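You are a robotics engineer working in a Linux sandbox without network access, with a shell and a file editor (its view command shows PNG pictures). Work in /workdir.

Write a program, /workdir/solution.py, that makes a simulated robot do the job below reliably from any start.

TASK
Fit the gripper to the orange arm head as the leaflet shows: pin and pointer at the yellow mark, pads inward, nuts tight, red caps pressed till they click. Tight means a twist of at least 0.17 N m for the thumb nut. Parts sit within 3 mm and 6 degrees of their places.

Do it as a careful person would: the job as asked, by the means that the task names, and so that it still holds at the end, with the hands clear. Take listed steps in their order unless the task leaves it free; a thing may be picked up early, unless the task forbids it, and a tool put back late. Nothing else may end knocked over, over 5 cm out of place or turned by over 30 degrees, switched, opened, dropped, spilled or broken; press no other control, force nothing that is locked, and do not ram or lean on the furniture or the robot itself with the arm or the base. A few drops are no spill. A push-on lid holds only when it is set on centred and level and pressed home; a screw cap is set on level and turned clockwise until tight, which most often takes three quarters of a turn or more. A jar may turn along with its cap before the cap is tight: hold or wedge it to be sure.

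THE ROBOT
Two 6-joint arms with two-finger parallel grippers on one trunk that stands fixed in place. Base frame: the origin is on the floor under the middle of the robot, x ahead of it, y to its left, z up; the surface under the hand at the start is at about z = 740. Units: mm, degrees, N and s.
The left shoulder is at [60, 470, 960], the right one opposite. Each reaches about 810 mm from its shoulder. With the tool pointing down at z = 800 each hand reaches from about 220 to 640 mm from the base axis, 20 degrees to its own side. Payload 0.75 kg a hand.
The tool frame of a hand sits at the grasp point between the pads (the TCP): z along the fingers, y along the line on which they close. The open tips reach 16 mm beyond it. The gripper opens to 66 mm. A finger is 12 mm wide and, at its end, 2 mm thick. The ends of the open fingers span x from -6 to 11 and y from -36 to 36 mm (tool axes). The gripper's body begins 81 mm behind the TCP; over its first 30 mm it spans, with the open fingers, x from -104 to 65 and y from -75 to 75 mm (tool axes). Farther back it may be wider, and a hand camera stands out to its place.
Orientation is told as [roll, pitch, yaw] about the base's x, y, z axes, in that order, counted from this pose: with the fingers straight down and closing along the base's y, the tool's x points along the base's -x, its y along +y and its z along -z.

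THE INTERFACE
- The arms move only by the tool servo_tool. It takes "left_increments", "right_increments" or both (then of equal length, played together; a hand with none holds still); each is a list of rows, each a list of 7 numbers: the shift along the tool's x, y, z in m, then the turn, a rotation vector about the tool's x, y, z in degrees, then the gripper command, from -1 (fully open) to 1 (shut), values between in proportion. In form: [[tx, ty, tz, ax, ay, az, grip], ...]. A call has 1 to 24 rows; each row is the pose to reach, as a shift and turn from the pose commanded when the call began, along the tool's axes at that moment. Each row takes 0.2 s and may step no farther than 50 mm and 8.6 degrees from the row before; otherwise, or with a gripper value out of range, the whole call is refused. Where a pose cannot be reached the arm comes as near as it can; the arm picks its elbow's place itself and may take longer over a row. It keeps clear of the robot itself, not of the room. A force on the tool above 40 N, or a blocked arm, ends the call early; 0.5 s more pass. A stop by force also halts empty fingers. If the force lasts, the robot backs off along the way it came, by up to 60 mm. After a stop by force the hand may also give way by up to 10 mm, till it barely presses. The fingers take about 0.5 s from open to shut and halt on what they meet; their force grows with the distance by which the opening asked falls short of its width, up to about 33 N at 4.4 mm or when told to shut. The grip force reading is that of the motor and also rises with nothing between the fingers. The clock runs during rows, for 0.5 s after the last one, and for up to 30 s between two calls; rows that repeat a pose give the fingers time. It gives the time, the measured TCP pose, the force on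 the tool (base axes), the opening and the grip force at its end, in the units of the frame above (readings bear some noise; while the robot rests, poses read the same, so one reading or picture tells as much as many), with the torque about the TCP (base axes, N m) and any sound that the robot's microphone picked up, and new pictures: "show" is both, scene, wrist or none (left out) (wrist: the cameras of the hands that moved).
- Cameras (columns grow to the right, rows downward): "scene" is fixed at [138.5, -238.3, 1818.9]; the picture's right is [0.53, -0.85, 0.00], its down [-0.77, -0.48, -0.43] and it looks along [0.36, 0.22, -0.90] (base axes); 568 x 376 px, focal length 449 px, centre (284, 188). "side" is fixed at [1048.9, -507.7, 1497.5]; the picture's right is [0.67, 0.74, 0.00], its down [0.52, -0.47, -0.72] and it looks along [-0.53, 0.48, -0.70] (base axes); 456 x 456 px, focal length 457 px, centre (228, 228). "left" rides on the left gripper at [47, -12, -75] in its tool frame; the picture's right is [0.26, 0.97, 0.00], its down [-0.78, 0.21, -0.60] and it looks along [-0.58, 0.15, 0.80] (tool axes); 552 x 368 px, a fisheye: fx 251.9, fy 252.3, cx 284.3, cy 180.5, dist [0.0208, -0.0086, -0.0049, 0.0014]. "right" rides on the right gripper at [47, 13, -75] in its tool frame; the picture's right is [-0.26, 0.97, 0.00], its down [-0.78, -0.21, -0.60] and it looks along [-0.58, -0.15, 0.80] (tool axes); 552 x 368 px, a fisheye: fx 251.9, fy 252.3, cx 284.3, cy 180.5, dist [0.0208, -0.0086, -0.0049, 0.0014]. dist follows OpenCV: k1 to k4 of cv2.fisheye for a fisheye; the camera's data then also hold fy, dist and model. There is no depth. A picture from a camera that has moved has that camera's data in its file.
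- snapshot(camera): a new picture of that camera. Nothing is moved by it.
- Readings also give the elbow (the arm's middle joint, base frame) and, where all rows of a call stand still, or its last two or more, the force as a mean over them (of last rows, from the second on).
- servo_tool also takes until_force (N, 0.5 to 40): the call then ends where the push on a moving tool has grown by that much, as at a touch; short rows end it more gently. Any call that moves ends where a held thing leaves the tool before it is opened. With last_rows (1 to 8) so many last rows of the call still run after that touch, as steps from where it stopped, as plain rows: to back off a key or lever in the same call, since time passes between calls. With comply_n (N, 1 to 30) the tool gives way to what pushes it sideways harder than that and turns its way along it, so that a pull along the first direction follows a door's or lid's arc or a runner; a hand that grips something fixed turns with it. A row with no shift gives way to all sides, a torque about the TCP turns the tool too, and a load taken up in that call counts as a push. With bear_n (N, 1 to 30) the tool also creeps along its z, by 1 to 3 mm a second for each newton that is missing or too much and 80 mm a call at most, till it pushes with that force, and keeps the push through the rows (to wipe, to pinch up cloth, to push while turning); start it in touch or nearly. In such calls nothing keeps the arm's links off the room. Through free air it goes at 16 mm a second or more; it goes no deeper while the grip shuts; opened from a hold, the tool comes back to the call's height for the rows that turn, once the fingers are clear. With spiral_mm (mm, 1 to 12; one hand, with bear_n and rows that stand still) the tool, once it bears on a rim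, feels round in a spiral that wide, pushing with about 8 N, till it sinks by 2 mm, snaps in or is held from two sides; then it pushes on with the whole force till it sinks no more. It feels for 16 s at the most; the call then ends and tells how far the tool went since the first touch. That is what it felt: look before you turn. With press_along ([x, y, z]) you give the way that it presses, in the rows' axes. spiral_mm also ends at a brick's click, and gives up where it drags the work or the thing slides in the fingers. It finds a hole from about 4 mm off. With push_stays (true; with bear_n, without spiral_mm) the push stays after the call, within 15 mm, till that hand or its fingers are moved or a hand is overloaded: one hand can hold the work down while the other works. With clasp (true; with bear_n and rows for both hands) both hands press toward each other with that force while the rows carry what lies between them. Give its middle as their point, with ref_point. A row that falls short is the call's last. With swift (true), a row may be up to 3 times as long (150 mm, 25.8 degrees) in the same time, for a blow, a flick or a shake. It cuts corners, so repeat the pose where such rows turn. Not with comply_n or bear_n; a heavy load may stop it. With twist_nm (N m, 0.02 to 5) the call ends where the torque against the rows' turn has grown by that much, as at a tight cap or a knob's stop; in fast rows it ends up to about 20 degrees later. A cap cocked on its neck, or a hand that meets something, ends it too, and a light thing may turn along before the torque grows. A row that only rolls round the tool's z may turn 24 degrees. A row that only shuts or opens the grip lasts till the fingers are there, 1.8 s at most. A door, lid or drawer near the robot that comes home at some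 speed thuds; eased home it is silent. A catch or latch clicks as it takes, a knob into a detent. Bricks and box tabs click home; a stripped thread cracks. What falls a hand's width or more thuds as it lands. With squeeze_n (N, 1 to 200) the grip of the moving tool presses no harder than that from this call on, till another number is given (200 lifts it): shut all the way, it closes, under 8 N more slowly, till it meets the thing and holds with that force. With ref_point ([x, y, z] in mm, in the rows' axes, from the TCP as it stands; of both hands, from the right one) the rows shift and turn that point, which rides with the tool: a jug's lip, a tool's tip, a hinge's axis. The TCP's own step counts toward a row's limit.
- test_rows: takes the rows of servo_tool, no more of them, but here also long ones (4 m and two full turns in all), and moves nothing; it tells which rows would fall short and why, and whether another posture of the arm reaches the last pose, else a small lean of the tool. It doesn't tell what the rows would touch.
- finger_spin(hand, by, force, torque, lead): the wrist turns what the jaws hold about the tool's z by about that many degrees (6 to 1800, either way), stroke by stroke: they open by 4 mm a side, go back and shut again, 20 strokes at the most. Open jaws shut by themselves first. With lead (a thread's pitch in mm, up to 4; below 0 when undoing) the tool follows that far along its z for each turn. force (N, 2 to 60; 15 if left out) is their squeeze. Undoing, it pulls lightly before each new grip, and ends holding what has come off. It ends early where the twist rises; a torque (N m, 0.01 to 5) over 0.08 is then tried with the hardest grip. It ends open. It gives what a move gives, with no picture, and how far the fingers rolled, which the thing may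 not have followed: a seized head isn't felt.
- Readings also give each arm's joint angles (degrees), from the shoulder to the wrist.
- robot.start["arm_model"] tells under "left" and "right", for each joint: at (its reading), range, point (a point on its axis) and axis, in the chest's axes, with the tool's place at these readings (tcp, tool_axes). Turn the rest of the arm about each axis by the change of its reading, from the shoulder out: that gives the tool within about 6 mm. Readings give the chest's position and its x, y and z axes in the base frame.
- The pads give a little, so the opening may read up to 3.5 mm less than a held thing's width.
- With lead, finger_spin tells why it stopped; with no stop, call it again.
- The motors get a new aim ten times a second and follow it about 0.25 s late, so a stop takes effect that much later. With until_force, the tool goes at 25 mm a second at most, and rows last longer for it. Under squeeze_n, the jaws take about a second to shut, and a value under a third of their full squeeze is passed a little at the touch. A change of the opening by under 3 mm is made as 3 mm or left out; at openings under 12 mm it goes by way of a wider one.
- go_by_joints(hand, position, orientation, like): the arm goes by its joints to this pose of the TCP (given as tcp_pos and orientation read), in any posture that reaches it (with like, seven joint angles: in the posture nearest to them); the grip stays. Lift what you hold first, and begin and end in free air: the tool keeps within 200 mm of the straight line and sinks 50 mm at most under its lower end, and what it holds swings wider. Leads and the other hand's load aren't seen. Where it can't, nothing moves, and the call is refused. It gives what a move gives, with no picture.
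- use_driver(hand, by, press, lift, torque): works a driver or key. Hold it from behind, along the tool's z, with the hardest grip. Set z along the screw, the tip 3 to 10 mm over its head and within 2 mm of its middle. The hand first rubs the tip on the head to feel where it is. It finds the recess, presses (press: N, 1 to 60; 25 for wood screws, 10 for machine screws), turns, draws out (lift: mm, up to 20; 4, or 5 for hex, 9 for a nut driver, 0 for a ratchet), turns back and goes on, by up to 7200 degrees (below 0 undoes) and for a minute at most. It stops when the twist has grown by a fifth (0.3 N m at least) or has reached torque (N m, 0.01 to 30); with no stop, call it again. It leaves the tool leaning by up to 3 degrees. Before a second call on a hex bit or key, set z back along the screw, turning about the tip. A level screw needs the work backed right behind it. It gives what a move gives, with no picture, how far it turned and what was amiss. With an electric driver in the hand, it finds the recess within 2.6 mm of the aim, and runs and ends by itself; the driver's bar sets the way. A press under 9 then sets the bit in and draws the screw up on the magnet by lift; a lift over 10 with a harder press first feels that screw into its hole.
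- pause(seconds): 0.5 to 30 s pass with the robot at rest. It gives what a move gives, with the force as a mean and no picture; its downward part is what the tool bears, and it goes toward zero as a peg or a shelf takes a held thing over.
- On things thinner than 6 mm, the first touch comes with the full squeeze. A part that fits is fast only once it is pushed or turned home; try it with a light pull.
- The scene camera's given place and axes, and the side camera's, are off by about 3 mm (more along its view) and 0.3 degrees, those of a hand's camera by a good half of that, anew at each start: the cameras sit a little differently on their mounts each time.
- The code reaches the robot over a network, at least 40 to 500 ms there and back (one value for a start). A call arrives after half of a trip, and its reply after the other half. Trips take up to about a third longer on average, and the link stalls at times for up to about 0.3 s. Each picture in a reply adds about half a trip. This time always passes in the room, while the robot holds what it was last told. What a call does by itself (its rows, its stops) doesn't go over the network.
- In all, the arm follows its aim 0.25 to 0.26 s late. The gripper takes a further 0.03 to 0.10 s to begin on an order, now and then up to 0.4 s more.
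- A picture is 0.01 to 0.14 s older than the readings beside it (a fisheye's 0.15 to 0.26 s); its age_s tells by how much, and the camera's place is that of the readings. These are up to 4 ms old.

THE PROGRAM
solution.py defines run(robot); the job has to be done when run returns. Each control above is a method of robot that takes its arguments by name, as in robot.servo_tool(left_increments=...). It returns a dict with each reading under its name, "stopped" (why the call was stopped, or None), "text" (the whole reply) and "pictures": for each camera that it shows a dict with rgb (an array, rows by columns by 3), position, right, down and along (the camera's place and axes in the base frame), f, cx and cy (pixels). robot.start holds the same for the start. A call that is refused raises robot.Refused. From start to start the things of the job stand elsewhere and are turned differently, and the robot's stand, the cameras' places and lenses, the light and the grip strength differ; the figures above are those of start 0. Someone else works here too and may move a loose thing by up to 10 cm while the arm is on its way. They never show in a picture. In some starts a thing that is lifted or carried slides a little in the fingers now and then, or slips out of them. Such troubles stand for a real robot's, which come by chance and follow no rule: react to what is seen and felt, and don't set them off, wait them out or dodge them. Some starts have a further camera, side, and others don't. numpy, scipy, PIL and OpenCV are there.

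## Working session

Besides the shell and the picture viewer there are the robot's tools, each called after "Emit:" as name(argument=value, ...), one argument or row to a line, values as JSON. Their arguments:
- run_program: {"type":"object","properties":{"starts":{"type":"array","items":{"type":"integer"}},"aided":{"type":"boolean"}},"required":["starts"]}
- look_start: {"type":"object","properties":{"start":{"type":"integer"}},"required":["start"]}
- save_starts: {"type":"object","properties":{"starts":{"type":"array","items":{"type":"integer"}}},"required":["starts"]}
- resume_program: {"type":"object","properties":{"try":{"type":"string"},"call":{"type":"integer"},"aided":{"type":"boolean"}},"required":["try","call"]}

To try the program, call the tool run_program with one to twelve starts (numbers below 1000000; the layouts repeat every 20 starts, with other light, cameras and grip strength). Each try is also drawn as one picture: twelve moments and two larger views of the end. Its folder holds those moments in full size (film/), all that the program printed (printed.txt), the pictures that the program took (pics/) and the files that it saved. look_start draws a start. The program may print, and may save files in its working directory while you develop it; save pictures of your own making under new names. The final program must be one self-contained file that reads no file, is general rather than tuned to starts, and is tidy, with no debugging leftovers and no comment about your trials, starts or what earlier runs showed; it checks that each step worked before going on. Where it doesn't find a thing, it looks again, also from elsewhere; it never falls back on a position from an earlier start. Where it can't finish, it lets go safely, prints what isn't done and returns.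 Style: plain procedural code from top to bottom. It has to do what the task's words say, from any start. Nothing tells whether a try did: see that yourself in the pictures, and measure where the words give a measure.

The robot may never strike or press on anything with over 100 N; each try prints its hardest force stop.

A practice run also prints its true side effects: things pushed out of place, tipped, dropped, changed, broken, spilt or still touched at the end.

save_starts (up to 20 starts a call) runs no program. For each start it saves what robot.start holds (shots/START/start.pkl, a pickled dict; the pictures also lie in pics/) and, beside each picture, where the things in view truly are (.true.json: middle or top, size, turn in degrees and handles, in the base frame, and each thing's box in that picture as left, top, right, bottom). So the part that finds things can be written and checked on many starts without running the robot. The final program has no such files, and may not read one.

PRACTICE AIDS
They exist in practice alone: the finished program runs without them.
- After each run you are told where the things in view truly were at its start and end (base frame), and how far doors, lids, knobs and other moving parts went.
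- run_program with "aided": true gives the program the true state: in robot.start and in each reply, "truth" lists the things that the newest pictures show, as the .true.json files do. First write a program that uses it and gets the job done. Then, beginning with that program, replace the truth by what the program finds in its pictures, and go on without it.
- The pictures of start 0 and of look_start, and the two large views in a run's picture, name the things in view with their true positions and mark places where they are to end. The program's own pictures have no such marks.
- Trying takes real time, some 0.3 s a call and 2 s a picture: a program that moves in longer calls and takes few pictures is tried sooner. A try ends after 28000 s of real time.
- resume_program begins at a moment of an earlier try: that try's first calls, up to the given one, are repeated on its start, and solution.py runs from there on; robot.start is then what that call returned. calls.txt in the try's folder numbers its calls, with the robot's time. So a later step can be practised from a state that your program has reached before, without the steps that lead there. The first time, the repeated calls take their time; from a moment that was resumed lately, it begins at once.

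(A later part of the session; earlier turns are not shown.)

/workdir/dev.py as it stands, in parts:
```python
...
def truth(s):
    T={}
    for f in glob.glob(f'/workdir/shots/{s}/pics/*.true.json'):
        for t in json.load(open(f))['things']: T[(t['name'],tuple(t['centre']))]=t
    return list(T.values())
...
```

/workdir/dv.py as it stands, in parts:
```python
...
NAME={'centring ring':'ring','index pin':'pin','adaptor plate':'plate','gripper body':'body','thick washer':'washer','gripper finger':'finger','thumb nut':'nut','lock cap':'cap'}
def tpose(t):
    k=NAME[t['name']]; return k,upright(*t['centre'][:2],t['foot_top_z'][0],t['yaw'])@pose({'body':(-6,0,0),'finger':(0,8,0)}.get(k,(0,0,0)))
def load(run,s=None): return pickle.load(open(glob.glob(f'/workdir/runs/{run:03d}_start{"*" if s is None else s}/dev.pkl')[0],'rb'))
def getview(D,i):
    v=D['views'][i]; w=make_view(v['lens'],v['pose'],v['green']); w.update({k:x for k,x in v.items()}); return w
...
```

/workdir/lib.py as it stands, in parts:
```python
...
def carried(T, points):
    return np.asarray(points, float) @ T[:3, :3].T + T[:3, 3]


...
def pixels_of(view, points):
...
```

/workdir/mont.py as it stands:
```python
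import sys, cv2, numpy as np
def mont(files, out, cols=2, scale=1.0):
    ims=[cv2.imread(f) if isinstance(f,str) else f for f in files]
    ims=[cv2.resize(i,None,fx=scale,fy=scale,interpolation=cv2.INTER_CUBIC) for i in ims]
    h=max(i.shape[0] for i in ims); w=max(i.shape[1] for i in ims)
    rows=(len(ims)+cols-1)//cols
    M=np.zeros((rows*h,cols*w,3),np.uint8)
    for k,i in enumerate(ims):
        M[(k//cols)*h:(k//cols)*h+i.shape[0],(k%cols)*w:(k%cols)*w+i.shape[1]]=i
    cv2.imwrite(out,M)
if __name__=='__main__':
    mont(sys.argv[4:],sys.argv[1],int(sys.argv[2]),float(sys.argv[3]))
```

```bash
cd /workdir; cat src/c_vision.py
```

```text
# ---------------------------------------------------------------- pictures
# A view holds a picture, its camera's lens and pose, a map for each colour, and the robot's fingers in front of it.

def ramp(value, low, high):
    return np.clip((value - low) / (high - low), 0, 1)


def table_colour(rgb):
    """The colour of the green table in this picture, or None where too little of it shows."""
    pixels = rgb[::2, ::2].reshape(-1, 3).astype(np.float32)
    green = (pixels[:, 1] > 1.07 * pixels[:, 0]) & (pixels[:, 1] > 1.07 * pixels[:, 2]) & (pixels[:, 1] > 50)
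    return np.median(pixels[green], 0) if green.mean() > 0.04 else None


def colour_maps(smooth, table):
    """How well each pixel goes with each of the colours, after balancing the picture on the table's green."""
    balanced = smooth * np.float32([117, 150, 122] / table)
    bright = balanced.max(2) / 150
    r, g, b = np.log(balanced + 8).transpose(2, 0, 1)
    green, warm = ramp(g - (r + b) / 2, 0.09, 0.17), (r - b) / 2
    plain = 1 - ramp(abs(warm), 0.1, 0.22)
    table = green * plain * ramp(bright, 0.25, 0.45)
    dark = np.maximum((1 - table) * plain * ramp(bright, 0.95, 0.6), ramp(bright, 0.42, 0.28))
    return np.dstack([table, (1 - green) * plain * ramp(bright, 0.4, 0.65), dark,
                      ramp(g - b, 0.22, 0.45) * ramp(warm, 0.08, 0.2) * ramp(r - g, 0.65, 0.45),
                      ramp(r - g, 0.2, 0.55) * ramp(g - b, 0.45, 0.25), ramp(r - g, 0.35, 0.55) * ramp(g - b, 0.15, 0.35),
                      ramp(-warm, 0.15, 0.3), np.maximum(table, dark)])


def camera_pose(picture):
    T = pose(picture["position"])
    T[:3, :3] = Rotation.from_matrix(np.transpose([picture[axis] for axis in ("right", "down", "along")])).as_matrix()
    return T


def make_view(picture, camera, table):
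    smooth = cv2.GaussianBlur(picture["rgb"].astype(np.float32), (0, 0), 0.6)
    return dict(lens=picture, pose=camera, smooth=smooth, maps=colour_maps(smooth, table), jaws=[], tool=np.eye(4))


def pixels_of(view, points):
    lens, (x, y, z) = view["lens"], carried(inv(view["pose"]), points).T
    if lens.get("model") != "fisheye":
        z = np.maximum(z, 1e-6)
        return np.c_[lens["cx"] - 0.5 + lens["f"] * x / z, lens["cy"] - 0.5 + lens["f"] * y / z]
    off_axis = np.maximum(np.hypot(x, y), 1e-9)
    angle = np.minimum(np.arctan2(off_axis, z), 1.5)
    scale = angle * np.polyval([*lens["dist"][::-1], 1], angle ** 2) / off_axis
    return np.c_[lens["cx"] + lens["f"] * scale * x, lens["cy"] + lens["fy"] * scale * y]


def sample(image, pixels):
    """The image's values at a grid of pixel positions."""
    pixels = np.clip(pixels, -9, 9999).astype(np.float32)
    return cv2.remap(image, pixels[..., 0], pixels[..., 1], cv2.INTER_LINEAR)


def shown(view, points, others=(), depth=0.0):
    """Which points lie in the picture and are not hidden by the fingers or the other solids (up to depth behind them)."""
    eye, lens = view["pose"][:3, 3], view["lens"]
    pixels, rays = pixels_of(view, points), points - eye
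    seen = ((pixels > 3) & (pixels < np.array(view["smooth"].shape[1::-1]) - 4)).all(1)
    nearest = cast(others, eye, rays)[0]
    if view["jaws"]:
        seen &= np.hypot(pixels[:, 0] - lens["cx"], pixels[:, 1] - lens["cy"]) < 1.05 * lens["f"]
        to_tool = inv(view["tool"])
        nearest = np.minimum(nearest, cast(view["jaws"], carried(to_tool, eye), rays @ to_tool[:3, :3].T)[0])
    return seen & (nearest > 1 + (depth - 0.5) / norm(rays, axis=1))


def match_colours(view, model, T, reach, others=(), on_table=True):
    """Slide the model's image by up to reach mm over the picture. Gives the best score (0 to 1) and the pose there."""
    middle, radius = extent(model)
    eye, target = view["pose"][:3, 3], carried(T, middle)
    line = (target - eye) / norm(target - eye)
    across = np.cross(line, view["pose"][:3, 1])
    across = np.array([across, np.cross(line, across)]) / norm(across)
    cell = min(radius / 13, 3.0)
    inner, slide = int(radius * 1.15 / cell) + 4, int(np.ceil(reach / cell))
    steps = np.arange(-inner - slide, inner + slide + 1) * cell
    grid = target + steps[:, None, None] * across[1] + steps[None, :, None] * across[0]
    points, size, core = grid.reshape(-1, 3), len(steps), slice(slide, len(steps) - slide)
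    known = shown(view, points, others, 3 * radius if on_table else 0).reshape(size, size).astype(np.float32)
    maps = sample(view["maps"], pixels_of(view, points).reshape(size, size, 2))
    depth, colour = cast(model, carried(inv(T), eye), (grid[core, core].reshape(-1, 3) - eye) @ T[:3, :3])
    body, colour = np.isfinite(depth).reshape(2 * inner + 1, -1).astype(np.uint8), colour.reshape(2 * inner + 1, -1)
    if on_table:
        colour[(cv2.dilate(body, np.ones((7, 7))) > 0) & (body == 0)] = COLOURS.index("table")
    agree, weight, total = 0, 0, 0
    for index in np.unique(colour[colour >= 0]):
        mask = (colour == index).astype(np.float32)
        mask /= mask.sum() ** 0.6
        agree = agree + cv2.matchTemplate(maps[..., index] * known, mask, cv2.TM_CCORR)
        weight, total = weight + cv2.matchTemplate(known, mask, cv2.TM_CCORR), total + mask.sum()
    scores = (agree + 0.02 * total) / np.maximum(weight + 0.04 * total, 0.5 * total)
    row, column = np.unravel_index(scores.argmax(), scores.shape)
    ray = grid[inner + row, inner + column] - eye
    ray *= (target[2] - eye[2]) / min(ray[2], -1e-3) if on_table else norm(target - eye) / norm(ray)
    return float(scores[row, column]), pose(eye + ray - target) @ T


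def nearest_edges(view, pixels, normals, width):
    """For each pixel: how far along its normal the likeliest edge lies, and how clear that edge is (0 to 1)."""
    steps = np.arange(-int(5 * width + 3), int(5 * width + 3) + 1) * 0.5
    profile = sample(view["smooth"], pixels[:, None] + normals[:, None] * steps[:, None])
    slope = norm(profile[:, 2:] - profile[:, :-2], axis=2)
    before, here, after, steps = slope[:, :-2], slope[:, 1:-1], slope[:, 2:], steps[2:-2]
    clear = here ** 2 / (here ** 2 + 64) * (here > before) * (here >= after)
    best = np.arange(len(pixels)), (clear * np.exp(-0.5 * (steps / width) ** 2)).argmax(1)
    fine = 0.25 * (before - after)[best] / np.minimum((before - 2 * here + after)[best], -1e-6)
    return steps[best[1]] + np.clip(fine, -0.5, 0.5), clear[best]


def fit_edges(view, model, T, spread, widths=(3, 2, 1.5, 1), others=(), pivot=None):
    """Move the model till its edges lie on the picture's. Spread tells how unsure its pose is, in the pivot's frame.

    Gives the share of its edges that were found, the pose, and what the picture tells about it (an information matrix).
    """
    pivot = T if pivot is None else pivot
    local, eye, x = inv(pivot) @ T, view["pose"][:3, 3], np.zeros(6)
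    prior = np.diag(1 / np.array(spread, float) ** 2)
    for width in widths:
        now = pivot @ pose(x[:3], x[3:]) @ local
        own_eye = carried(inv(now), eye)
        points, directions = edge_points(model, own_eye, 3 * norm(own_eye) / view["lens"]["f"])
        rays = points - own_eye
        seen = (cast(model, own_eye, rays)[0] > 1 - 0.5 / norm(rays, axis=1)) & shown(view, carried(now, points), others)
        if seen.sum() < 8:
            return 0.0, T, np.zeros((6, 6))
        points, directions = points[seen], directions[seen]
        pixels = pixels_of(view, carried(now, points))
        normals = (pixels_of(view, carried(now, points + 0.1 * directions)) - pixels)[:, ::-1] * [-1, 1]
        normals /= norm(normals, axis=1)[:, None] + 1e-9
        miss, clear = nearest_edges(view, pixels, normals, width)
        moved = [pixels_of(view, carried(pivot @ pose(y[:3], y[3:]) @ local, points)) for y in x + 0.01 * np.eye(6)]
        slope, step = ((np.array(moved) - pixels) * normals).sum(2).T / 0.01, np.zeros(6)
        for _ in range(8):
            weight = clear / (1 + ((miss - slope @ step) / (0.6 * width)) ** 2) ** 2
            information = slope.T @ (weight[:, None] * slope)
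            step = np.linalg.solve(information + prior, slope.T @ (weight * miss) - prior @ x)
        x += step
    found = (ramp(clear, 0.1, 0.5) * ramp(abs(miss - slope @ step), 1.4, 0.7)).mean()
    return float(found), pivot @ pose(x[:3], x[3:]) @ local, information


# ---------------------------------------------------------------- finding things on the table

MAP_CELL = 2.0
MAP_X, MAP_Y = np.meshgrid(np.arange(170, 900, MAP_CELL), np.arange(-600, 600, MAP_CELL), indexing="ij")
MAIN_COLOUR = dict(pin="dark", ring="yellow", plate="blue", body="grey", washer="grey", nut="yellow", finger="grey", cap="red")


def from_above(view, z, others=()):
    """The colour maps and the brightness on a level plane, and where that plane is in sight."""
    points = np.c_[MAP_X.ravel(), MAP_Y.ravel(), np.full(MAP_X.size, z)]
    pixels = pixels_of(view, points).reshape(*MAP_X.shape, 2)
    seen = shown(view, points, others, 20) & (norm(points - view["pose"][:3, 3], axis=1) < 5 * view["lens"]["f"])
    return sample(view["maps"], pixels), sample(view["smooth"], pixels).mean(2), seen.reshape(MAP_X.shape)


def patches(mask):
    """The connected patches of a map, largest first, each as a mask."""
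    _, labels, stats, _ = cv2.connectedComponentsWithStats(mask.astype(np.uint8))
    return [labels == i + 1 for i in np.argsort(-stats[1:, cv2.CC_STAT_AREA]) if stats[i + 1, cv2.CC_STAT_AREA] >= 12]


def opened(mask, size):
    disc = cv2.getStructuringElement(cv2.MORPH_ELLIPSE, (int(size / MAP_CELL) | 1,) * 2)
    return cv2.morphologyEx(mask.astype(np.uint8), cv2.MORPH_OPEN, disc) > 0


def find_head(view):
    """The score and the pose of the arm head in a view from afar."""
    maps, _, seen = from_above(view, FLANGE_Z - 20)
    best = (0.0, None)
    for patch in patches(opened((maps[..., COLOURS.index("orange")] > 0.5) & seen, 8))[:2]:
        for yaw in range(0, 360, 20):
            guess = upright(MAP_X[patch].mean(), MAP_Y[patch].mean(), FLANGE_Z, yaw) @ pose((-50, 0, 0))
            best = max(best, match_colours(view, HEAD, guess, 70, on_table=False), key=lambda match: match[0])
    if best[1] is None:
        return best
    eye, line = view["pose"][:3, 3], best[1][:3, 3] - view["pose"][:3, 3]
    level = upright(*(eye + line * (FLANGE_Z - eye[2]) / line[2]), yaw_of(best[1]))
    score, T = max((match_colours(view, HEAD, level @ pose(turn=(0, 0, turn)), 9, on_table=False)
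                    for turn in range(-12, 13, 4)), key=lambda match: match[0])
    return score, fit_edges(view, HEAD, upright(*T[:2, 3], FLANGE_Z, yaw_of(T)), (5, 5, 0.1, 0.01, 0.01, 4), (2, 1.5, 1))[1]


def find_leaflet(view, head):
    """The leaflet's stand as a solid over the large white patch on the table."""
    maps, brightness, seen = from_above(view, TABLE_Z, head)
    table = maps[..., 0] > 0.5
    white = ~table & seen & (brightness > 1.3 * np.median(brightness[table & seen])) & (MAP_X > 450)
    white = cv2.morphologyEx(white.astype(np.uint8), cv2.MORPH_CLOSE, np.ones((9, 9)))
    for patch in patches(opened(white, 50))[:1]:
        outline = cv2.approxPolyDP(cv2.convexHull(np.c_[MAP_X[patch], MAP_Y[patch]].astype(np.float32)), 6, True)
        return [dict(slab(outline[:, 0], TABLE_Z, TABLE_Z + 270), margin=8)]
    return []


def match_part(view, kind, T, reach, turns, others):
    """The best colour match of a part that stands on the table near this pose, among these turns."""
    turns = (0,) if kind in ROUND else turns
    return max((match_colours(view, MODELS[kind], T @ pose(turn=(0, 0, turn)), reach, others) for turn in turns),
               key=lambda match: match[0])


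def find_parts(view, kinds, others):
    """All parts of these kinds that stand on the table in this view, the surest first, each as (score, kind, pose)."""
    maps, _, seen = from_above(view, TABLE_Z + 8, others)
    bare = (maps[..., 0] > 0.5) & seen
    wide = cv2.dilate(opened(~bare, 90).astype(np.uint8), np.ones((3, 3))) > 0
    matches = []
    for patch in patches(opened(~bare & seen & ~wide, 5)):
        (x, y), radius = cv2.minEnclosingCircle(np.c_[MAP_X[patch], MAP_Y[patch]].astype(np.float32))
        for kind in set(kinds):
            middle, size = extent(MODELS[kind])
            amount = maps[patch, COLOURS.index(MAIN_COLOUR[kind])].sum() * MAP_CELL ** 2
            if amount < 0.08 * size ** 2 or radius < 0.3 * size or radius > 4 * size + 20:
                continue
            guess = upright(x, y, TABLE_Z)
            score, T = match_part(view, kind, guess, max(radius - size, 0) + 0.6 * size + 4, range(0, 360, 20), others)
            if score > 0.45:
                score, T = match_part(view, kind, T, 0.2 * size, (-12, -6, 0, 6, 12, 174, 180, 186), others)
                matches.append((score, kind, T))
    parts = []
    for score, kind, T in sorted(matches, key=lambda match: -match[0] - 0.002 * extent(MODELS[match[1]])[1]):
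        centre = carried(T, extent(MODELS[kind])[0] * [1, 1, 0])[None]
        if score > 0.55 and all(distances(placed(MODELS[k], P), centre)[0] > 6 for _, k, P in parts):
            parts.append((score, kind, T))
    return parts
```

```bash
cd /workdir; cat src/d_motion.py src/f_job.py
```

```text
# ---------------------------------------------------------------- what is known

world = {}  # the robot, its last readings, the head's pose, and the things on the table and on the head
arms = {}  # for each hand: its last command, its calibration, how its joints trail, and what it holds


def ask(control, **arguments):
    reply = getattr(world["robot"], control)(**arguments)
    if "left_tcp_pos" in reply:
        world["reading"] = reply
    return reply


def reading(hand, name):
    return np.array(world["reading"][f"{hand}_{name}"], float)


def read_pose(hand):
    T = pose(reading(hand, "tcp_pos"))
    T[:3, :3] = Rotation.from_euler("xyz", reading(hand, "orientation"), degrees=True).as_matrix()
    return T @ DOWN


def read_joints(hand, T=None):
    """The joint readings, sharpened with the finer reading of the tool's pose."""
    q, T = np.delete(reading(hand, "joint angles"), 2), read_pose(hand) if T is None else T
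    J = jacobian(hand, q)
    return q + np.linalg.solve(J.T @ J + 0.5 * np.eye(6), J.T @ difference(T, forward(hand, q)))


def joints(hand):
    return read_joints(hand) + arms[hand]["offsets"]


def tool(hand):
    return forward(hand, joints(hand))


def head_model(seats=None):
    """The head with the parts fitted so far, in its own frame."""
    return HEAD + [s for kind, seat in world["fitted"] if seats is None or kind in seats for s in placed(MODELS[kind], seat)]


def obstacles(but=None):
    loose = [dict(s, margin=3) for part in world["loose"] if part is not but for s in placed(MODELS[part["kind"]], part["pose"])]
    return placed(head_model(), world["head"]) + world["leaflet"] + loose


def look(camera):
    """A new view from the scene camera or from a hand's camera."""
    picture = ask("snapshot", camera=camera)["pictures"][camera]
    table = table_colour(picture["rgb"])
    if table is not None:
        world["greens"].setdefault(camera, []).append(table)
    greens = world["greens"].get(camera, [np.array([117.0, 150, 122])])
    view = make_view(picture, camera_pose(picture), np.median(greens, 0))
    if camera in HANDS:
        arm = arms[camera]
        view["joints"] = read_joints(camera, view["pose"] @ inv(arm["given mount"]))
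        view["tool"] = forward(camera, view["joints"] + arm["offsets"])
        view.update(pose=view["tool"] @ arm["mount"], jaws=jaw_solids(reading(camera, "grip_width")))
    return view


# ---------------------------------------------------------------- keeping clear

def filled(corners, spacing):
    """Points along a closed outline."""
    return np.concatenate([np.linspace(a, b, int(norm(b - a) / spacing) + 1, endpoint=False)
                           for a, b in zip(corners, np.roll(corners, -1, 0))])


def box_points(x0, x1, y0, y1, z0, z1, spacing=14):
    axes = [np.linspace(a, b, int((b - a) / spacing) + 2) for a, b in ((x0, x1), (y0, y1), (z0, z1))]
    grid = np.stack(np.meshgrid(*axes), -1).reshape(-1, 3)
    return grid[((grid == grid.min(0)) | (grid == grid.max(0))).any(1)]


JAW_POINTS = np.concatenate([filled(jaw_corners([np.interp(-z, -JAW[:, 0], column) for column in JAW.T], 0, 1), 4 - z / 12)
                             for z in (15.5, 12, 8, 4, 0, -4, -9, -14, -20, -26, -32, -38, -46, -52, -58, -68, -80)])
PALM_POINTS = np.concatenate([box_points(-24, 24, -75, 75, -111, -81), box_points(38, 66, -25, 25, -96, -70, 10),
                              box_points(-105, -55, -28, 28, -145, -100), box_points(-34, 34, -34, 34, -235, -125, 40)])


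def hand_points(opening, load=None):
    """Points on the hand and on what it holds, in the tool frame, and the room that each should keep."""
    jaw = JAW_POINTS + [0, opening / 2, 0]
    points = np.concatenate([jaw, jaw * [1, -1, 1], PALM_POINTS])
    room = 0.06 * np.maximum(norm(points[:, [0, 2]] - TIP[[0, 2], 3], axis=1) - 40, 0)
    if load:
        outline = edge_points(MODELS[load["kind"]], np.array([1.0, 0, 0]), 10)[0]
        points, room = np.r_[points, carried(load["pose"], outline)], np.r_[room, np.zeros(len(outline))]
    return points, room


def clearance(T, shape, solids):
    """The least room left between the hand's shape at this pose and the table or the solids."""
    points, room = carried(T, shape[0]), shape[1]
    low, high = points.min(0) - 30, points.max(0) + 30
    near = [s for s in solids if s["z"][1] > low[2] and (s["centre"] + s["radius"] > low[:2]).all()
            and (s["centre"] - s["radius"] < high[:2]).all()]
    return (np.minimum(distances(near, points), points[:, 2] - TABLE_Z) - room).min()


def strain(hand, T):
    """How awkward this tool pose is for the arm; infinite where it is out of reach."""
    stretch = norm(wrist_reach(hand, T))
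    if stretch > 599 or stretch < 210:
        return np.inf
    q = backward(hand, T)
    spare = np.minimum(q - JOINT_LOW, JOINT_HIGH - q)
    if spare.min() < 9 or q[4] < 16 or abs(q[3]) > 125:
        return np.inf
    return (max(stretch - 560, 0) / 26) ** 2 + (max(40 - q[4], 0) / 16) ** 2 + (q[3] / 90) ** 2 + (q[5] / 200) ** 2


def within_reach(hand, T):
    """The pose, drawn in towards the shoulder where it lies too far out."""
    d = wrist_reach(hand, T)
    share = min(np.sqrt(max(600.5 ** 2 - d[2] ** 2, 0)) / np.hypot(d[0], d[1]), 1)
    return pose((share - 1) * d * [1, 1, 0]) @ T


def straight(hand, start, goal, step):
    """Joint angles along the straight way from one tool pose to another."""
    way = difference(goal @ TIP, start @ TIP)
    count = int(max(norm(way[:3]) / step, norm(way[3:]) * 4 / step)) + 1
    poses = [pose((start @ TIP)[:3, 3] + share * way[:3], share * way[3:]) @ pose(turn=twist(start)[3:]) @ inv(TIP)
             for share in np.arange(1, count + 1) / count]
    return [backward(hand, within_reach(hand, T)) for T in poses]


def swing(hand, start, end, step):
    """Joint angles along the even way from one posture to another."""
    poses = [forward(hand, q) for q in np.linspace(start, end, 9)]
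    ways = np.array([difference(b, a) for a, b in zip(poses, poses[1:])])
    count = int(max(8 * norm(ways[:, :3], axis=1).max(), 40 * norm(ways[:, 3:], axis=1).max(), 5 * abs(end - start).max()) / step) + 1
    return list(np.linspace(start, end, count + 1)[1:])


def route(hand, goal):
    """A way to the goal that keeps clear of everything: up, across and down again, no higher than it has to."""
    arm, start, solids = arms[hand], tool(hand), obstacles()
    shape, step = hand_points(reading(hand, "grip_width"), arm["load"]), 24 if arm["load"] else 34
    ends = np.array([start[:3, 3], goal[:3, 3]])
    least = min(clearance(T, shape, solids) for T in (start, goal))
    best = (-np.inf, None)
    for level in range(int(ends[:, 2].min()), 1180, 30):
        up, over = (within_reach(hand, raised(T, max(level - T[2, 3], 0))) for T in (start, goal))
        path = straight(hand, start, up, step * 0.6)
        path += swing(hand, path[-1], backward(hand, over), step) + straight(hand, over, goal, step * 0.6)
        spare = np.inf
        for q in [q for a, b in zip([path[0]] + path, path) for q in ((a + b) / 2, b)]:
            T = forward(hand, q)
            wanted = min(22, least - 1 + 0.35 * norm(ends[:, :2] - T[:2, 3], axis=1).min())
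            spare = min(spare, clearance(T, shape, solids) - wanted, (q - JOINT_LOW).min() - 5, (JOINT_HIGH - q).min() - 5)
            if spare < best[0]:
                break
        if spare >= 0:
            return path
        best = max(best, (spare, path), key=lambda option: option[0])
    if best[0] < -6:
        raise Trouble(f"the {hand} hand has no clear way")
    return best[1]


# ---------------------------------------------------------------- moving
# Each joint stops short of its command by an amount that depends on the way it turns. These amounts are measured as
# the arm moves, and added to the commands.

def send(hand, commands, **options):
    """Command these joint angles, one for each row. Gives the reply."""
    arm, reply = arms[hand], None
    poses = []
    for q in commands:
        last, T = poses[-1] if poses else arm["sent"], forward(hand, q)
        way = twist(inv(last) @ T)
        count = int(max(norm(way[:3]) / 48, norm(way[3:]) / 8.3)) + 1
        poses += [last @ pose(way[:3] * i / count, way[3:] * i / count) for i in range(1, count + 1)]
    for first in range(0, len(poses), 24):
        batch = poses[first:first + 24]
        rows = [[*(twist(inv(arm["sent"]) @ T) * [1e-3, 1e-3, 1e-3, 1, 1, 1]).tolist(), arm["opening"] / -33 + 1] for T in batch]
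        reply = ask("servo_tool", **{f"{hand}_increments": rows}, **options)
        arm["sent"], arm["command"] = batch[-1], commands[-1]
        if reply["stopped"]:
            arm["sent"], arm["command"] = read_pose(hand), read_joints(hand)
            break
    return reply


def follow(hand, path, learn=True, **options):
    """Take the joints along this path."""
    arm, here, way, commands = arms[hand], joints(hand), np.zeros(6), []
    for q in path:
        moves = abs(q - here) > 0.025
        way, here = np.where(moves, np.sign(q - here), way), np.where(moves, q, here)
        commands.append(q - arm["offsets"] + arm["sag"] + way * arm["play"])
    reply = send(hand, commands, **options)
    if learn and not reply["stopped"]:
        short = np.clip(path[-1] - joints(hand), -0.8, 0.8) * abs(way)
        share = np.array([0, 0.7, 0.7, 0.3, 0.5, 0.3])
        arm["sag"] = arm["sag"] + share * short
        arm["play"] = np.clip(arm["play"] + (1 - share) * short * way, 0.05, 1.3)
    return reply


def glide(hand, goal, step=8.0, **options):
    return follow(hand, straight(hand, tool(hand), goal, step), **options)


def travel(hand, goal):
    reply = follow(hand, route(hand, goal))
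    if reply["stopped"]:
        raise Trouble(f"the {hand} arm was stopped: {reply['stopped']}")


def settle(hand, goal, point=TIP, within=0.35, tries=6):
    """Bring a point of the tool exactly to where it lies at the goal. The wrist rests once it is nearly right."""
    for attempt in range(tries + 1):
        q = joints(hand)
        now = forward(hand, q) @ point
        miss = difference(goal @ point, now)
        if attempt == tries or norm(miss[:3] * [1, 1, 0.5]) < within and norm(miss[3:]) < within:
            return norm(miss[:3])
        J = jacobian(hand, q, now[:3, 3])
        step = np.linalg.solve(J.T @ J + 1e-3 * np.eye(6), J.T @ miss)
        moving = np.r_[np.ones(3), abs(step[3:]) > 0.5 * within]
        J = J * moving * np.array([1, 1, 1, 0.3, 0.3, 0.3])[:, None]
        step = np.linalg.solve(J.T @ J + 0.05 * np.eye(6), J.T @ (miss * [1, 1, 1, 0.3, 0.3, 0.3]))
        follow(hand, [q + step * moving] * 2)


def grip(hand, opening, rows=3, **options):
    """Open or shut the fingers while the arm rests without pushing."""
    arms[hand]["opening"] = float(np.clip(opening, 0, 66))
    return follow(hand, [joints(hand)] * rows, **options)


def rest_pose(hand):
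    return tool_at((100, 225 * SIDE[hand], 1030), -80 * SIDE[hand])


def take_over(hand):
    """Go to the rest pose by the joints; from then on the commanded pose is known."""
    T = rest_pose(hand)
    ask("go_by_joints", hand=hand, position=T[:3, 3].tolist(),
        orientation=Rotation.from_matrix((T @ DOWN)[:3, :3]).as_euler("xyz", degrees=True).tolist())
    arms[hand].update(sent=T, command=backward(hand, T))


def park(hand):
    if norm(tool(hand)[:3, 3] - rest_pose(hand)[:3, 3]) > 60:
        travel(hand, rest_pose(hand))


# ---------------------------------------------------------------- calibration
# The joints stand some degrees from where they are read. Pictures of the flange tell by how much.

def refine_calibration():
    """Fit the head's pose, the joints' offsets and the cameras' mounts to all sightings of the head."""
    def unpack(x):
        own = {hand: (y[:6], arms[hand]["given mount"] @ pose(y[6:9], y[9:])) for hand, y in zip(HANDS, x[4:].reshape(2, 12))}
        return upright(*x[:4]), own

    def misses(x):
        head, own = unpack(x)
        seen = [weight @ twist(inv(head) @ forward(hand, q + own[hand][0]) @ own[hand][1] @ T)
                for hand, q, T, weight in world["sightings"]]
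        return np.r_[np.concatenate(seen), (x - world["first guess"]) / spread]

    spread = np.r_[7, 7, 1, 0.4, np.tile([1, 1, 1, 4, 4, 4, 1.2, 1.2, 1.2, 0.2, 0.2, 0.2], 2)]
    world["calibration"] = least_squares(misses, world["calibration"], loss="soft_l1", f_scale=2, x_scale=spread, max_nfev=12).x
    world["head"], own = unpack(world["calibration"])
    for hand in HANDS:
        arms[hand]["offsets"], arms[hand]["mount"] = own[hand]


def sight_head(hand, rough):
    """Measure the head in a new picture and add that to the calibration. Tells whether it was seen well."""
    view, model, T = look(hand), head_model(), world["head"]
    axis = pose(view["pose"][:3, 3]) @ pose(turn=twist(view["tool"])[3:])
    turns = (-6, -3, 0, 3, 6) if rough else (0,)
    T = max((match_colours(view, model, axis @ pose(turn=(0, 0, turn)) @ inv(axis) @ T, 54 if rough else 24, on_table=False)
             for turn in turns), key=lambda match: match[0])[1]
    starts = [T @ pose(turn=(0, 0, turn)) for turn in (0, -3, 3)] + [world["head"]]
    T = max((fit_edges(view, model, T, (10, 10, 10, 4, 4, 4), (8, 6, 4, 3, 2, 1.5)) for T in starts), key=lambda fit: fit[0])[1]
    found, T, information = fit_edges(view, model, T, (10, 10, 10, 4, 4, 4), (2, 1.5, 1, 1))
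    if found < 0.6:
        return False
    doubt = 4 * inv(information + 1e-4 * np.eye(6)) + np.diag([0.25, 0.25, 0.25, 0.05, 0.05, 0.05]) ** 2
    world["sightings"].append((hand, view["joints"], inv(view["pose"]) @ T, np.linalg.cholesky(inv(doubt)).T))
    refine_calibration()
    return True


def calibrate(hand):
    """Look at the flange from several postures that differ as much as possible."""
    centre, solids, shape = world["head"][:3, 3], obstacles(), hand_points(66)
    heading = np.degrees(np.arctan2(*(centre - shoulder(hand))[1::-1]))
    stands = [(yaw, lean, back) for yaw in (0, -35, 35, -65, 65) for lean in (25, 10, 35, -10) for back in (125, 85)]
    poses = [tool_at(centre, heading + yaw, lean) @ pose((-22, 0, -back)) for yaw, lean, back in stands]
    poses = [T for T in poses if strain(hand, T) < 4.5 and clearance(T, shape, solids) > 22]
    tried, good = [], 0
    while good < 5:
        if len(tried) >= min(len(poses), 12):
            raise Trouble(f"the {hand} hand's camera does not see the flange well")
        aim = max(poses, key=lambda T: min(norm(backward(hand, T) - q) for q in tried)) if good else poses[len(tried)]
        tried.append(backward(hand, aim))
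        travel(hand, within_reach(hand, raised(aim, 0 if good else 20)))
        grip(hand, 66, 1)
        good += sight_head(hand, rough=good < 2)
    park(hand)


# ---------------------------------------------------------------- the job

def begin(robot):
    world.update(robot=robot, reading=robot.start, greens={}, fitted=[], loose=[], leaflet=[], sightings=[])
    for hand in HANDS:
        mount = inv(read_pose(hand)) @ camera_pose(robot.start["pictures"][hand])
        arms[hand] = {"given mount": mount, "mount": mount, "offsets": np.zeros(6), "load": None, "opening": 66.0,
                      "sag": np.array([0, -1.0, -0.6, 0, 0, 0]), "play": np.array([0.3, 0.6, 0.5, 0.2, 0.2, 0.3])}
    for hand in HANDS:
        take_over(hand)
    view = look("scene")
    score, head = find_head(view)
    world.update(head=head, calibration=np.r_[head[:3, 3], yaw_of(head), np.zeros(24)])
    world["first guess"] = world["calibration"].copy()
    world["leaflet"] = find_leaflet(view, placed(HEAD, head))
    world["loose"] = [dict(kind=kind, pose=T) for _, kind, T in find_parts(view, MODELS, obstacles())]
```

```bash
cd /workdir; cat exp/tail.py exp/t2.py dv.py dev.py
```

```text
# ======== development wrapper ========
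import pickle as _pk, time as _tm, traceback as _tb, base64 as _b64, zlib as _zl
np.set_printoptions(precision=2,suppress=True,linewidth=200)
_D=dict(calls=[],fits=[],views=[],states=[],n=0); _T={}
_NAME={'centring ring':'ring','index pin':'pin','adaptor plate':'plate','gripper body':'body','thick washer':'washer','gripper finger':'finger','thumb nut':'nut','lock cap':'cap'}
_ask=ask
def ask(control,**k):
    r=_ask(control,**k); _D['n']+=1
    _D['calls'].append((control,k,{a:b for a,b in r.items() if a!='pictures'}))
    if r.get('stopped'): print('   [stopped]',r['stopped'])
    for l in r.get('text','').split('\n'):
        if 'sound' in l.lower() or 'click' in l.lower() or 'thud' in l.lower() or 'crack' in l.lower(): print('   [heard]',_D['n'],l[:200])
    return r
_look=look
def look(c):
    v=_look(c); v['id']=len(_D['views']); _D['views'].append(dict({k:x for k,x in v.items() if k not in('maps','smooth')},cam=c,call=_D['n'],green=np.median(world['greens'].get(c,[np.array([117.,150,122])]),0),truth=_D['calls'][-1][2].get('truth'))); return v
def _wrap(name):
    f=globals()[name]
    def g(view,*a,**k):
        r=f(view,*a,**k)
        if _D['views'] and _D['views'][view['id']]['cam']!='scene': _D['fits'].append((name,view['id'],a,k,r))
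        return r
    globals()[name]=g
_wrap('fit_edges')
def _state():
    w={k:v for k,v in world.items() if k not in('robot','reading')}; _D['states'].append((_D['n'],_pk.dumps((w,arms))))
def _restore(robot,blob):
    w,a=_pk.loads(_zl.decompress(_b64.b64decode(blob))); world.update(w,robot=robot,reading=robot.start); arms.update(a)
def _truth(kind=None):
    for c in _D['calls'][::-1]:
        if c[2].get('truth'): return [(_NAME[t['name']],t['centre'],t['yaw'],t['tilt'],t['foot_top_z'][0]) for t in c[2]['truth'] if t['name'] in _NAME and kind in (None,_NAME[t['name']])]
def _guard(f,robot):
    try: f(robot)
    except Exception: print(_tb.format_exc()[-1500:])
    _pk.dump(_D,open('dev.pkl','wb')); print('calls',_D['n'],'views',len(_D['views']),'cpu %.0f'%_tm.process_time(),'time',world['reading']['time'])
def _main(robot):
    begin(robot); look('side')
    world['loose']=[]
    for h in HANDS: calibrate(h)
    _state()
    for h in HANDS:
        for p,yaw,lean in (((330,330,900),0,5),((560,300,880),-15,25)):
            travel(h,tool_at((p[0],p[1]*SIDE[h],p[2]),yaw*SIDE[h],lean)); grip(h,66,1); look(h)
        park(h)
    look('scene')
    print(len(_D['views']),arms['left']['offsets'],arms['right']['offsets'])
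def run(robot): _guard(_main,robot)
exec(open('/workdir/lib.py').read())
import pickle,glob,sys,time
from mont import mont
np.set_printoptions(precision=2,suppress=True,linewidth=200)
NAME={'centring ring':'ring','index pin':'pin','adaptor plate':'plate','gripper body':'body','thick washer':'washer','gripper finger':'finger','thumb nut':'nut','lock cap':'cap'}
def tpose(t):
    k=NAME[t['name']]; return k,upright(*t['centre'][:2],t['foot_top_z'][0],t['yaw'])@pose({'body':(-6,0,0),'finger':(0,8,0)}.get(k,(0,0,0)))
def load(run,s=None): return pickle.load(open(glob.glob(f'/workdir/runs/{run:03d}_start{"*" if s is None else s}/dev.pkl')[0],'rb'))
def getview(D,i):
    v=D['views'][i]; w=make_view(v['lens'],v['pose'],v['green']); w.update({k:x for k,x in v.items()}); return w
def draw(v,model,T,others=(),im=None,s=1,col=(255,0,255),o=(0,0),sp=3):
    eye=carried(inv(T),v['pose'][:3,3]); P,_=edge_points(model,eye,sp*norm(eye)/v['lens']['f']); R=P-eye
    ok=(cast(model,eye,R)[0]>1-.5/norm(R,axis=1))&shown(v,carried(T,P),others); uv=pixels_of(v,carried(T,P[ok]))
    if im is not None:
        for u in (uv-o+.5)*s-.5: cv2.circle(im,tuple((u*16).astype(int)),14 if s<2 else 18,col,-1,cv2.LINE_AA,4)
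    return uv
def overlay(v,items,size=440,pad=20,txt=''):
    uv=np.concatenate([draw(v,*it) for it in items]); H,W=v['smooth'].shape[:2]
    if len(uv)==0 or pad>300: lo,hi=np.zeros(2,int),np.array([W,H])
    else: lo=np.maximum(uv.min(0)-pad,0).astype(int); hi=np.minimum(uv.max(0)+pad,(W,H)).astype(int)
    s=size/(hi-lo).max(); im=cv2.resize(np.clip(v['lens']['rgb'][lo[1]:hi[1],lo[0]:hi[0]]*(np.array([117,150,122])/v['green']),0,255).astype(np.uint8)[...,::-1],None,fx=s,fy=s,interpolation=cv2.INTER_CUBIC)
    for it,c in zip(items,[(255,0,255),(255,255,0),(0,255,255)]*9): draw(v,*it[:2],it[2] if len(it)>2 else (),im,s,c,lo)
    if v['jaws']: im=im[::-1,::-1].copy()
    cv2.putText(im,txt,(3,14),0,.5,(0,0,0),3); cv2.putText(im,txt,(3,14),0,.5,(255,255,255),1); return im
def state(D,i=-1):
    w,a=pickle.loads(D['states'][i][1]); world.update(w); arms.update(a)
import pickle, json, glob, cv2, numpy as np
def start(s): return pickle.load(open(f'/workdir/shots/{s}/start.pkl','rb'))
def truth(s):
    T={}
    for f in glob.glob(f'/workdir/shots/{s}/pics/*.true.json'):
        for t in json.load(open(f))['things']: T[(t['name'],tuple(t['centre']))]=t
    return list(T.values())
def proj(p,X):
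    X=np.asarray(X,float); R=np.array([p['right'],p['down'],p['along']]); c=(X-np.array(p['position']))@R.T
    if p.get('model')=='fisheye':
        r=np.hypot(c[...,0],c[...,1]); th=np.arctan2(r,c[...,2]); k=p['dist']; t2=th*th
        s=th*(1+t2*(k[0]+t2*(k[1]+t2*(k[2]+t2*k[3]))))/np.maximum(r,1e-9)
        return np.stack([p['cx']+p['f']*s*c[...,0],p['cy']+p['fy']*s*c[...,1]],-1)
    return np.stack([p['cx']+p['f']*c[...,0]/c[...,2],p['cy']+p['f']*c[...,1]/c[...,2]],-1)
def topview(p,z,x0=200,x1=800,y0=-500,y1=500,s=1.0,rgb=None):
    xs=np.arange(x1,x0,-1/s); ys=np.arange(y1,y0,-1/s)
    X,Y=np.meshgrid(xs,ys,indexing='ij'); uv=proj(p,np.stack([X,Y,np.full_like(X,z)],-1)).astype(np.float32)
    return cv2.remap(p['rgb'] if rgb is None else rgb,uv[...,0],uv[...,1],cv2.INTER_CUBIC)
from mont import mont
def crop(L,i,x0=130,x1=440,y0=0,y1=260):
    im=L[i]['pic']['rgb'][y0:y1,x0:x1][::-1,::-1,::-1].copy(); cv2.putText(im,str(i),(3,15),0,0.5,(255,0,255),1); return im
def log(run): return pickle.load(open(glob.glob(f'/workdir/runs/{run:03d}_*/log.pkl')[0],'rb'))
```

View /workdir/start0/pics/000_scene.png

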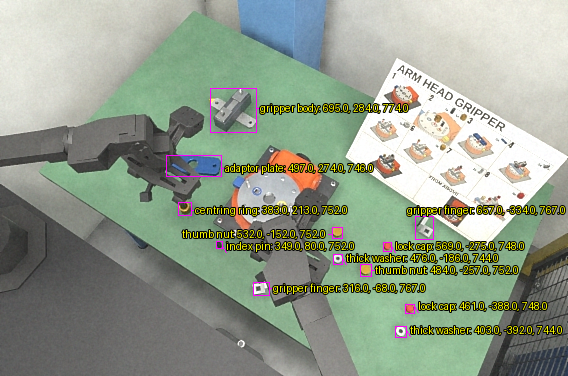

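View /workdir/start0/pics/000_side.png

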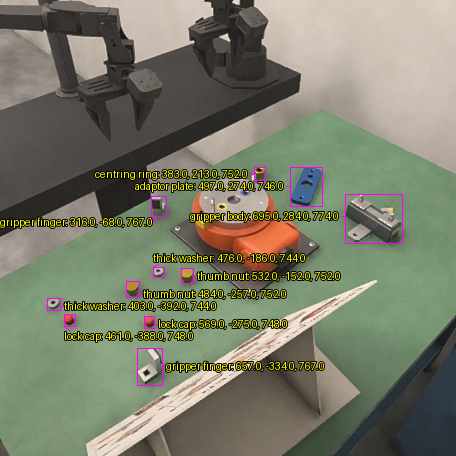

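```bash
cd /workdir; cat mont.py; ls runs/008_start21 runs/008_start21/*/ | head -60; python -c "
from dv import *
from dev import truth
for s in (0,3):
    for t in truth(s): print(s,{k:v for k,v in t.items() if k!='box'})
" | cut -c1-330
```

```text
import sys, cv2, numpy as np
def mont(files, out, cols=2, scale=1.0):
    ims=[cv2.imread(f) if isinstance(f,str) else f for f in files]
    ims=[cv2.resize(i,None,fx=scale,fy=scale,interpolation=cv2.INTER_CUBIC) for i in ims]
    h=max(i.shape[0] for i in ims); w=max(i.shape[1] for i in ims)
    rows=(len(ims)+cols-1)//cols
    M=np.zeros((rows*h,cols*w,3),np.uint8)
    for k,i in enumerate(ims):
        M[(k//cols)*h:(k//cols)*h+i.shape[0],(k%cols)*w:(k%cols)*w+i.shape[1]]=i
    cv2.imwrite(out,M)
if __name__=='__main__':
    mont(sys.argv[4:],sys.argv[1],int(sys.argv[2]),float(sys.argv[3]))
runs/008_start21:
calls.txt
dev.pkl
film
film.png
pics
printed.txt
solution.py

runs/008_start21/film/:
00_0s.png
01_8s.png
02_17s.png
03_29s.png
04_34s.png
05_48s.png
06_54s.png
07_65s.png
08_73s.png
09_89s.png
10_95s.png
11_95s.png

runs/008_start21/pics/:
000_left.json
000_left.png
000_right.json
000_right.png
000_scene.json
000_scene.png
000_side.json
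000_side.png
003_scene.json
003_scene.png
004_side.json
004_side.png
008_left.json
008_left.png
012_left.json
012_left.png
017_left.json
017_left.png
021_left.json
021_left.png
025_left.json
025_left.png
030_right.json
030_right.png
034_right.json
034_right.png
038_right.json
038_right.png
042_right.json
042_right.png
046_right.json
046_right.png
051_left.json
051_left.png
054_left.json
054_left.png
0 {'name': 'centring ring', 'centre': [383.0, 213.0, 752.0], 'size': [28.0, 28.0, 25.0], 'yaw': -4.0, 'tilt': 0, 'foot_top_z': [740.0, 765.0]}
0 {'name': 'index pin', 'centre': [349.0, 80.0, 752.0], 'size': [12.0, 12.0, 25.0], 'yaw': 15.0, 'tilt': 0, 'foot_top_z': [740.0, 765.0]}
0 {'name': 'adaptor plate', 'centre': [497.0, 274.0, 746.0], 'size': [148.0, 50.0, 12.0], 'yaw': 117.0, 'tilt': 0, 'foot_top_z': [740.0, 752.0]}
0 {'name': 'gripper body', 'centre': [695.0, 284.0, 774.0], 'size': [160.0, 124.0, 69.0], 'yaw': 88.0, 'tilt': 0, 'foot_top_z': [740.0, 809.0]}
0 {'name': 'thick washer', 'centre': [403.0, -392.0, 744.0], 'size': [22.0, 22.0, 9.0], 'yaw': 147.0, 'tilt': 0, 'foot_top_z': [740.0, 749.0]}
0 {'name': 'gripper finger', 'centre': [316.0, -68.0, 767.0], 'size': [24.0, 40.0, 55.0], 'yaw': 42.0, 'tilt': 0, 'foot_top_z': [740.0, 795.0]}
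0 {'name': 'thick washer', 'centre': [476.0, -186.0, 744.0], 'size': [22.0, 22.0, 9.0], 'yaw': 58.0, 'tilt': 0, 'foot_top_z': [740.0, 749.0]}
0 {'name': 'gripper finger', 'centre': [657.0, -334.0, 767.0], 'size': [24.0, 40.0, 55.0], 'yaw': 176.0, 'tilt': 0, 'foot_top_z': [740.0, 795.0]}
0 {'name': 'thumb nut', 'centre': [532.0, -152.0, 752.0], 'size': [24.0, 24.0, 24.0], 'yaw': 5.0, 'tilt': 0, 'foot_top_z': [740.0, 764.0]}
0 {'name': 'lock cap', 'centre': [569.0, -275.0, 748.0], 'size': [18.0, 18.0, 17.0], 'yaw': 131.0, 'tilt': 0, 'foot_top_z': [740.0, 757.0]}
0 {'name': 'thumb nut', 'centre': [484.0, -257.0, 752.0], 'size': [24.0, 24.0, 24.0], 'yaw': -85.0, 'tilt': 0, 'foot_top_z': [740.0, 764.0]}
0 {'name': 'lock cap', 'centre': [461.0, -388.0, 748.0], 'size': [18.0, 18.0, 17.0], 'yaw': -167.0, 'tilt': 0, 'foot_top_z': [740.0, 757.0]}
3 {'name': 'centring ring', 'centre': [367.0, -91.0, 752.0], 'size': [28.0, 28.0, 25.0], 'yaw': -111.0, 'tilt': 0, 'foot_top_z': [740.0, 765.0]}
3 {'name': 'index pin', 'centre': [278.0, 243.0, 752.0], 'size': [12.0, 12.0, 25.0], 'yaw': 72.0, 'tilt': 0, 'foot_top_z': [740.0, 765.0]}
3 {'name': 'adaptor plate', 'centre': [367.0, 294.0, 746.0], 'size': [148.0, 50.0, 12.0], 'yaw': 99.0, 'tilt': 0, 'foot_top_z': [740.0, 752.0]}
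3 {'name': 'gripper body', 'centre': [555.0, 299.0, 774.0], 'size': [160.0, 124.0, 69.0], 'yaw': 53.0, 'tilt': 0, 'foot_top_z': [740.0, 809.0]}
3 {'name': 'thick washer', 'centre': [289.0, 78.0, 744.0], 'size': [22.0, 22.0, 9.0], 'yaw': 173.0, 'tilt': 0, 'foot_top_z': [740.0, 749.0]}
3 {'name': 'gripper finger', 'centre': [465.0, -230.0, 767.0], 'size': [24.0, 40.0, 55.0], 'yaw': 150.0, 'tilt': 0, 'foot_top_z': [740.0, 795.0]}
3 {'name': 'thick washer', 'centre': [245.0, -17.0, 744.0], 'size': [22.0, 22.0, 9.0], 'yaw': -164.0, 'tilt': 0, 'foot_top_z': [740.0, 749.0]}
3 {'name': 'gripper finger', 'centre': [578.0, -79.0, 767.0], 'size': [24.0, 40.0, 55.0], 'yaw': 133.0, 'tilt': 0, 'foot_top_z': [740.0, 795.0]}
3 {'name': 'thumb nut', 'centre': [455.0, -90.0, 752.0], 'size': [24.0, 24.0, 24.0], 'yaw': -89.0, 'tilt': 0, 'foot_top_z': [740.0, 764.0]}
3 {'name': 'lock cap', 'centre': [596.0, -151.0, 748.0], 'size': [18.0, 18.0, 17.0], 'yaw': -133.0, 'tilt': 0, 'foot_top_z': [740.0, 757.0]}
3 {'name': 'thumb nut', 'centre': [328.0, -236.0, 752.0], 'size': [24.0, 24.0, 24.0], 'yaw': -111.0, 'tilt': 0, 'foot_top_z': [740.0, 764.0]}
3 {'name': 'lock cap', 'centre': [533.0, -277.0, 748.0], 'size': [18.0, 18.0, 17.0], 'yaw': 77.0, 'tilt': 0, 'foot_top_z': [740.0, 757.0]}
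```

```bash
cd /workdir; cat c5.py; cat c4.py | head -30
```

```text
from dv import *
O=[]
for s in (0,3,10,13):
    D=load(7,s); state(D); v=getview(D,0); im=overlay(v,[(HEAD,world['head'])],760,400)
    for sc,k,T in find_parts(v,MODELS,placed(HEAD,world['head'])+world['leaflet']):
        u=pixels_of(v,T[None,:3,3])[0]*760/568; cv2.putText(im,'%s%.2f'%(k[0],sc),tuple((u+[6,0]).astype(int)),0,.4,(0,255,255),1)
    for l in world['leaflet']: cv2.polylines(im,[(pixels_of(v,np.c_[l['corners'],np.full(len(l['corners']),740)])*760/568).astype(np.int32)],True,(0,0,255))
    O.append(im)
    for h,q,T,w in world['sightings']:
        e=twist(inv(world['head'])@forward(h,q+arms[h]['offsets'])@arms[h]['mount']@T)
        if s in(0,3): print(s,h[0],e,'|%.1f|'%norm(w@e))
mont(O,'view/a.png',2)
exec(open('src/a_geometry.py').read())
import pickle
np.set_printoptions(precision=3,suppress=True,linewidth=200)
D=[]
for run in ('004','005','006'):
    for m in pickle.load(open(f'runs/{run}_start5/mov.pkl','rb')):
        r=m['read']; h=m['h']; T=pose(r[h+'_tcp_pos']); T[:3,:3]=Rotation.from_euler('xyz',r[h+'_orientation'],degrees=True).as_matrix()@DOWN[:3,:3]
        D.append((h,np.delete(r[h+'_joint angles'],2),T))
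def fk(h,q,x):
    s=-SIDE[h]; T=pose((x[0],x[1]*SIDE[h],x[2]),(0,0,s*q[0]))
    for shift,turn in (((0,0,0),(0,q[1],0)),((x[3],0,x[4]),(0,q[2],0)),((0,0,x[5]),(0,0,s*q[3])),((0,0,0),(0,q[4],0)),((0,0,0),(0,0,s*q[5])),((x[7],0,x[6]),(0,0,0))): T=T@pose(shift,turn)
    return T
f=lambda x:np.array([twist(inv(fk(h,q,x))@T) for h,q,T in D])
x0=np.array([60,470,960,60,300,300,199.7,0.]); print(f(x0).std(0),f(x0).mean(0))
x=least_squares(lambda x:f(x)[:,:3].ravel(),x0,loss='soft_l1').x; print(x,f(x).std(0),f(x).mean(0))
```

```bash
cd /workdir; cat > v1.py <<'EOF'
from dv import *
# crops of each part kind in the scene views, balanced
sets=[(7,s) for s in (0,3,10,13)]+[(8,s) for s in (21,22,24,26,27,28,29,31)]
rows=[]
for r,s in sets:
    D=load(r,s); v=getview(D,0); tr=v['truth'] or D['calls'][1][2].get('truth')
    row=[]
    for k in ('pin','ring','nut','washer','cap','finger'):
        ts=[tpose(t)[1] for t in tr if t['name'] in NAME and NAME[t['name']]==k]
        for T in (ts+[None,None])[:1 if k in('pin','ring') else 2]:
            if T is None: row.append(np.zeros((96,96,3),np.uint8)); continue
            u=pixels_of(v,carried(T,[[0,0,12]]))[0]; im=np.clip(v['lens']['rgb']*(np.array([117,150,122])/v['green']),0,255).astype(np.uint8)
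            c=cv2.getRectSubPix(im,(24,24),tuple(u)); row.append(cv2.resize(c[...,::-1],None,fx=4,fy=4,interpolation=cv2.INTER_NEAREST))
    rows.append(np.hstack(row))
cv2.imwrite('view/a.png',np.vstack(rows))
EOF
python v1.py
```

```text
(no output)
```

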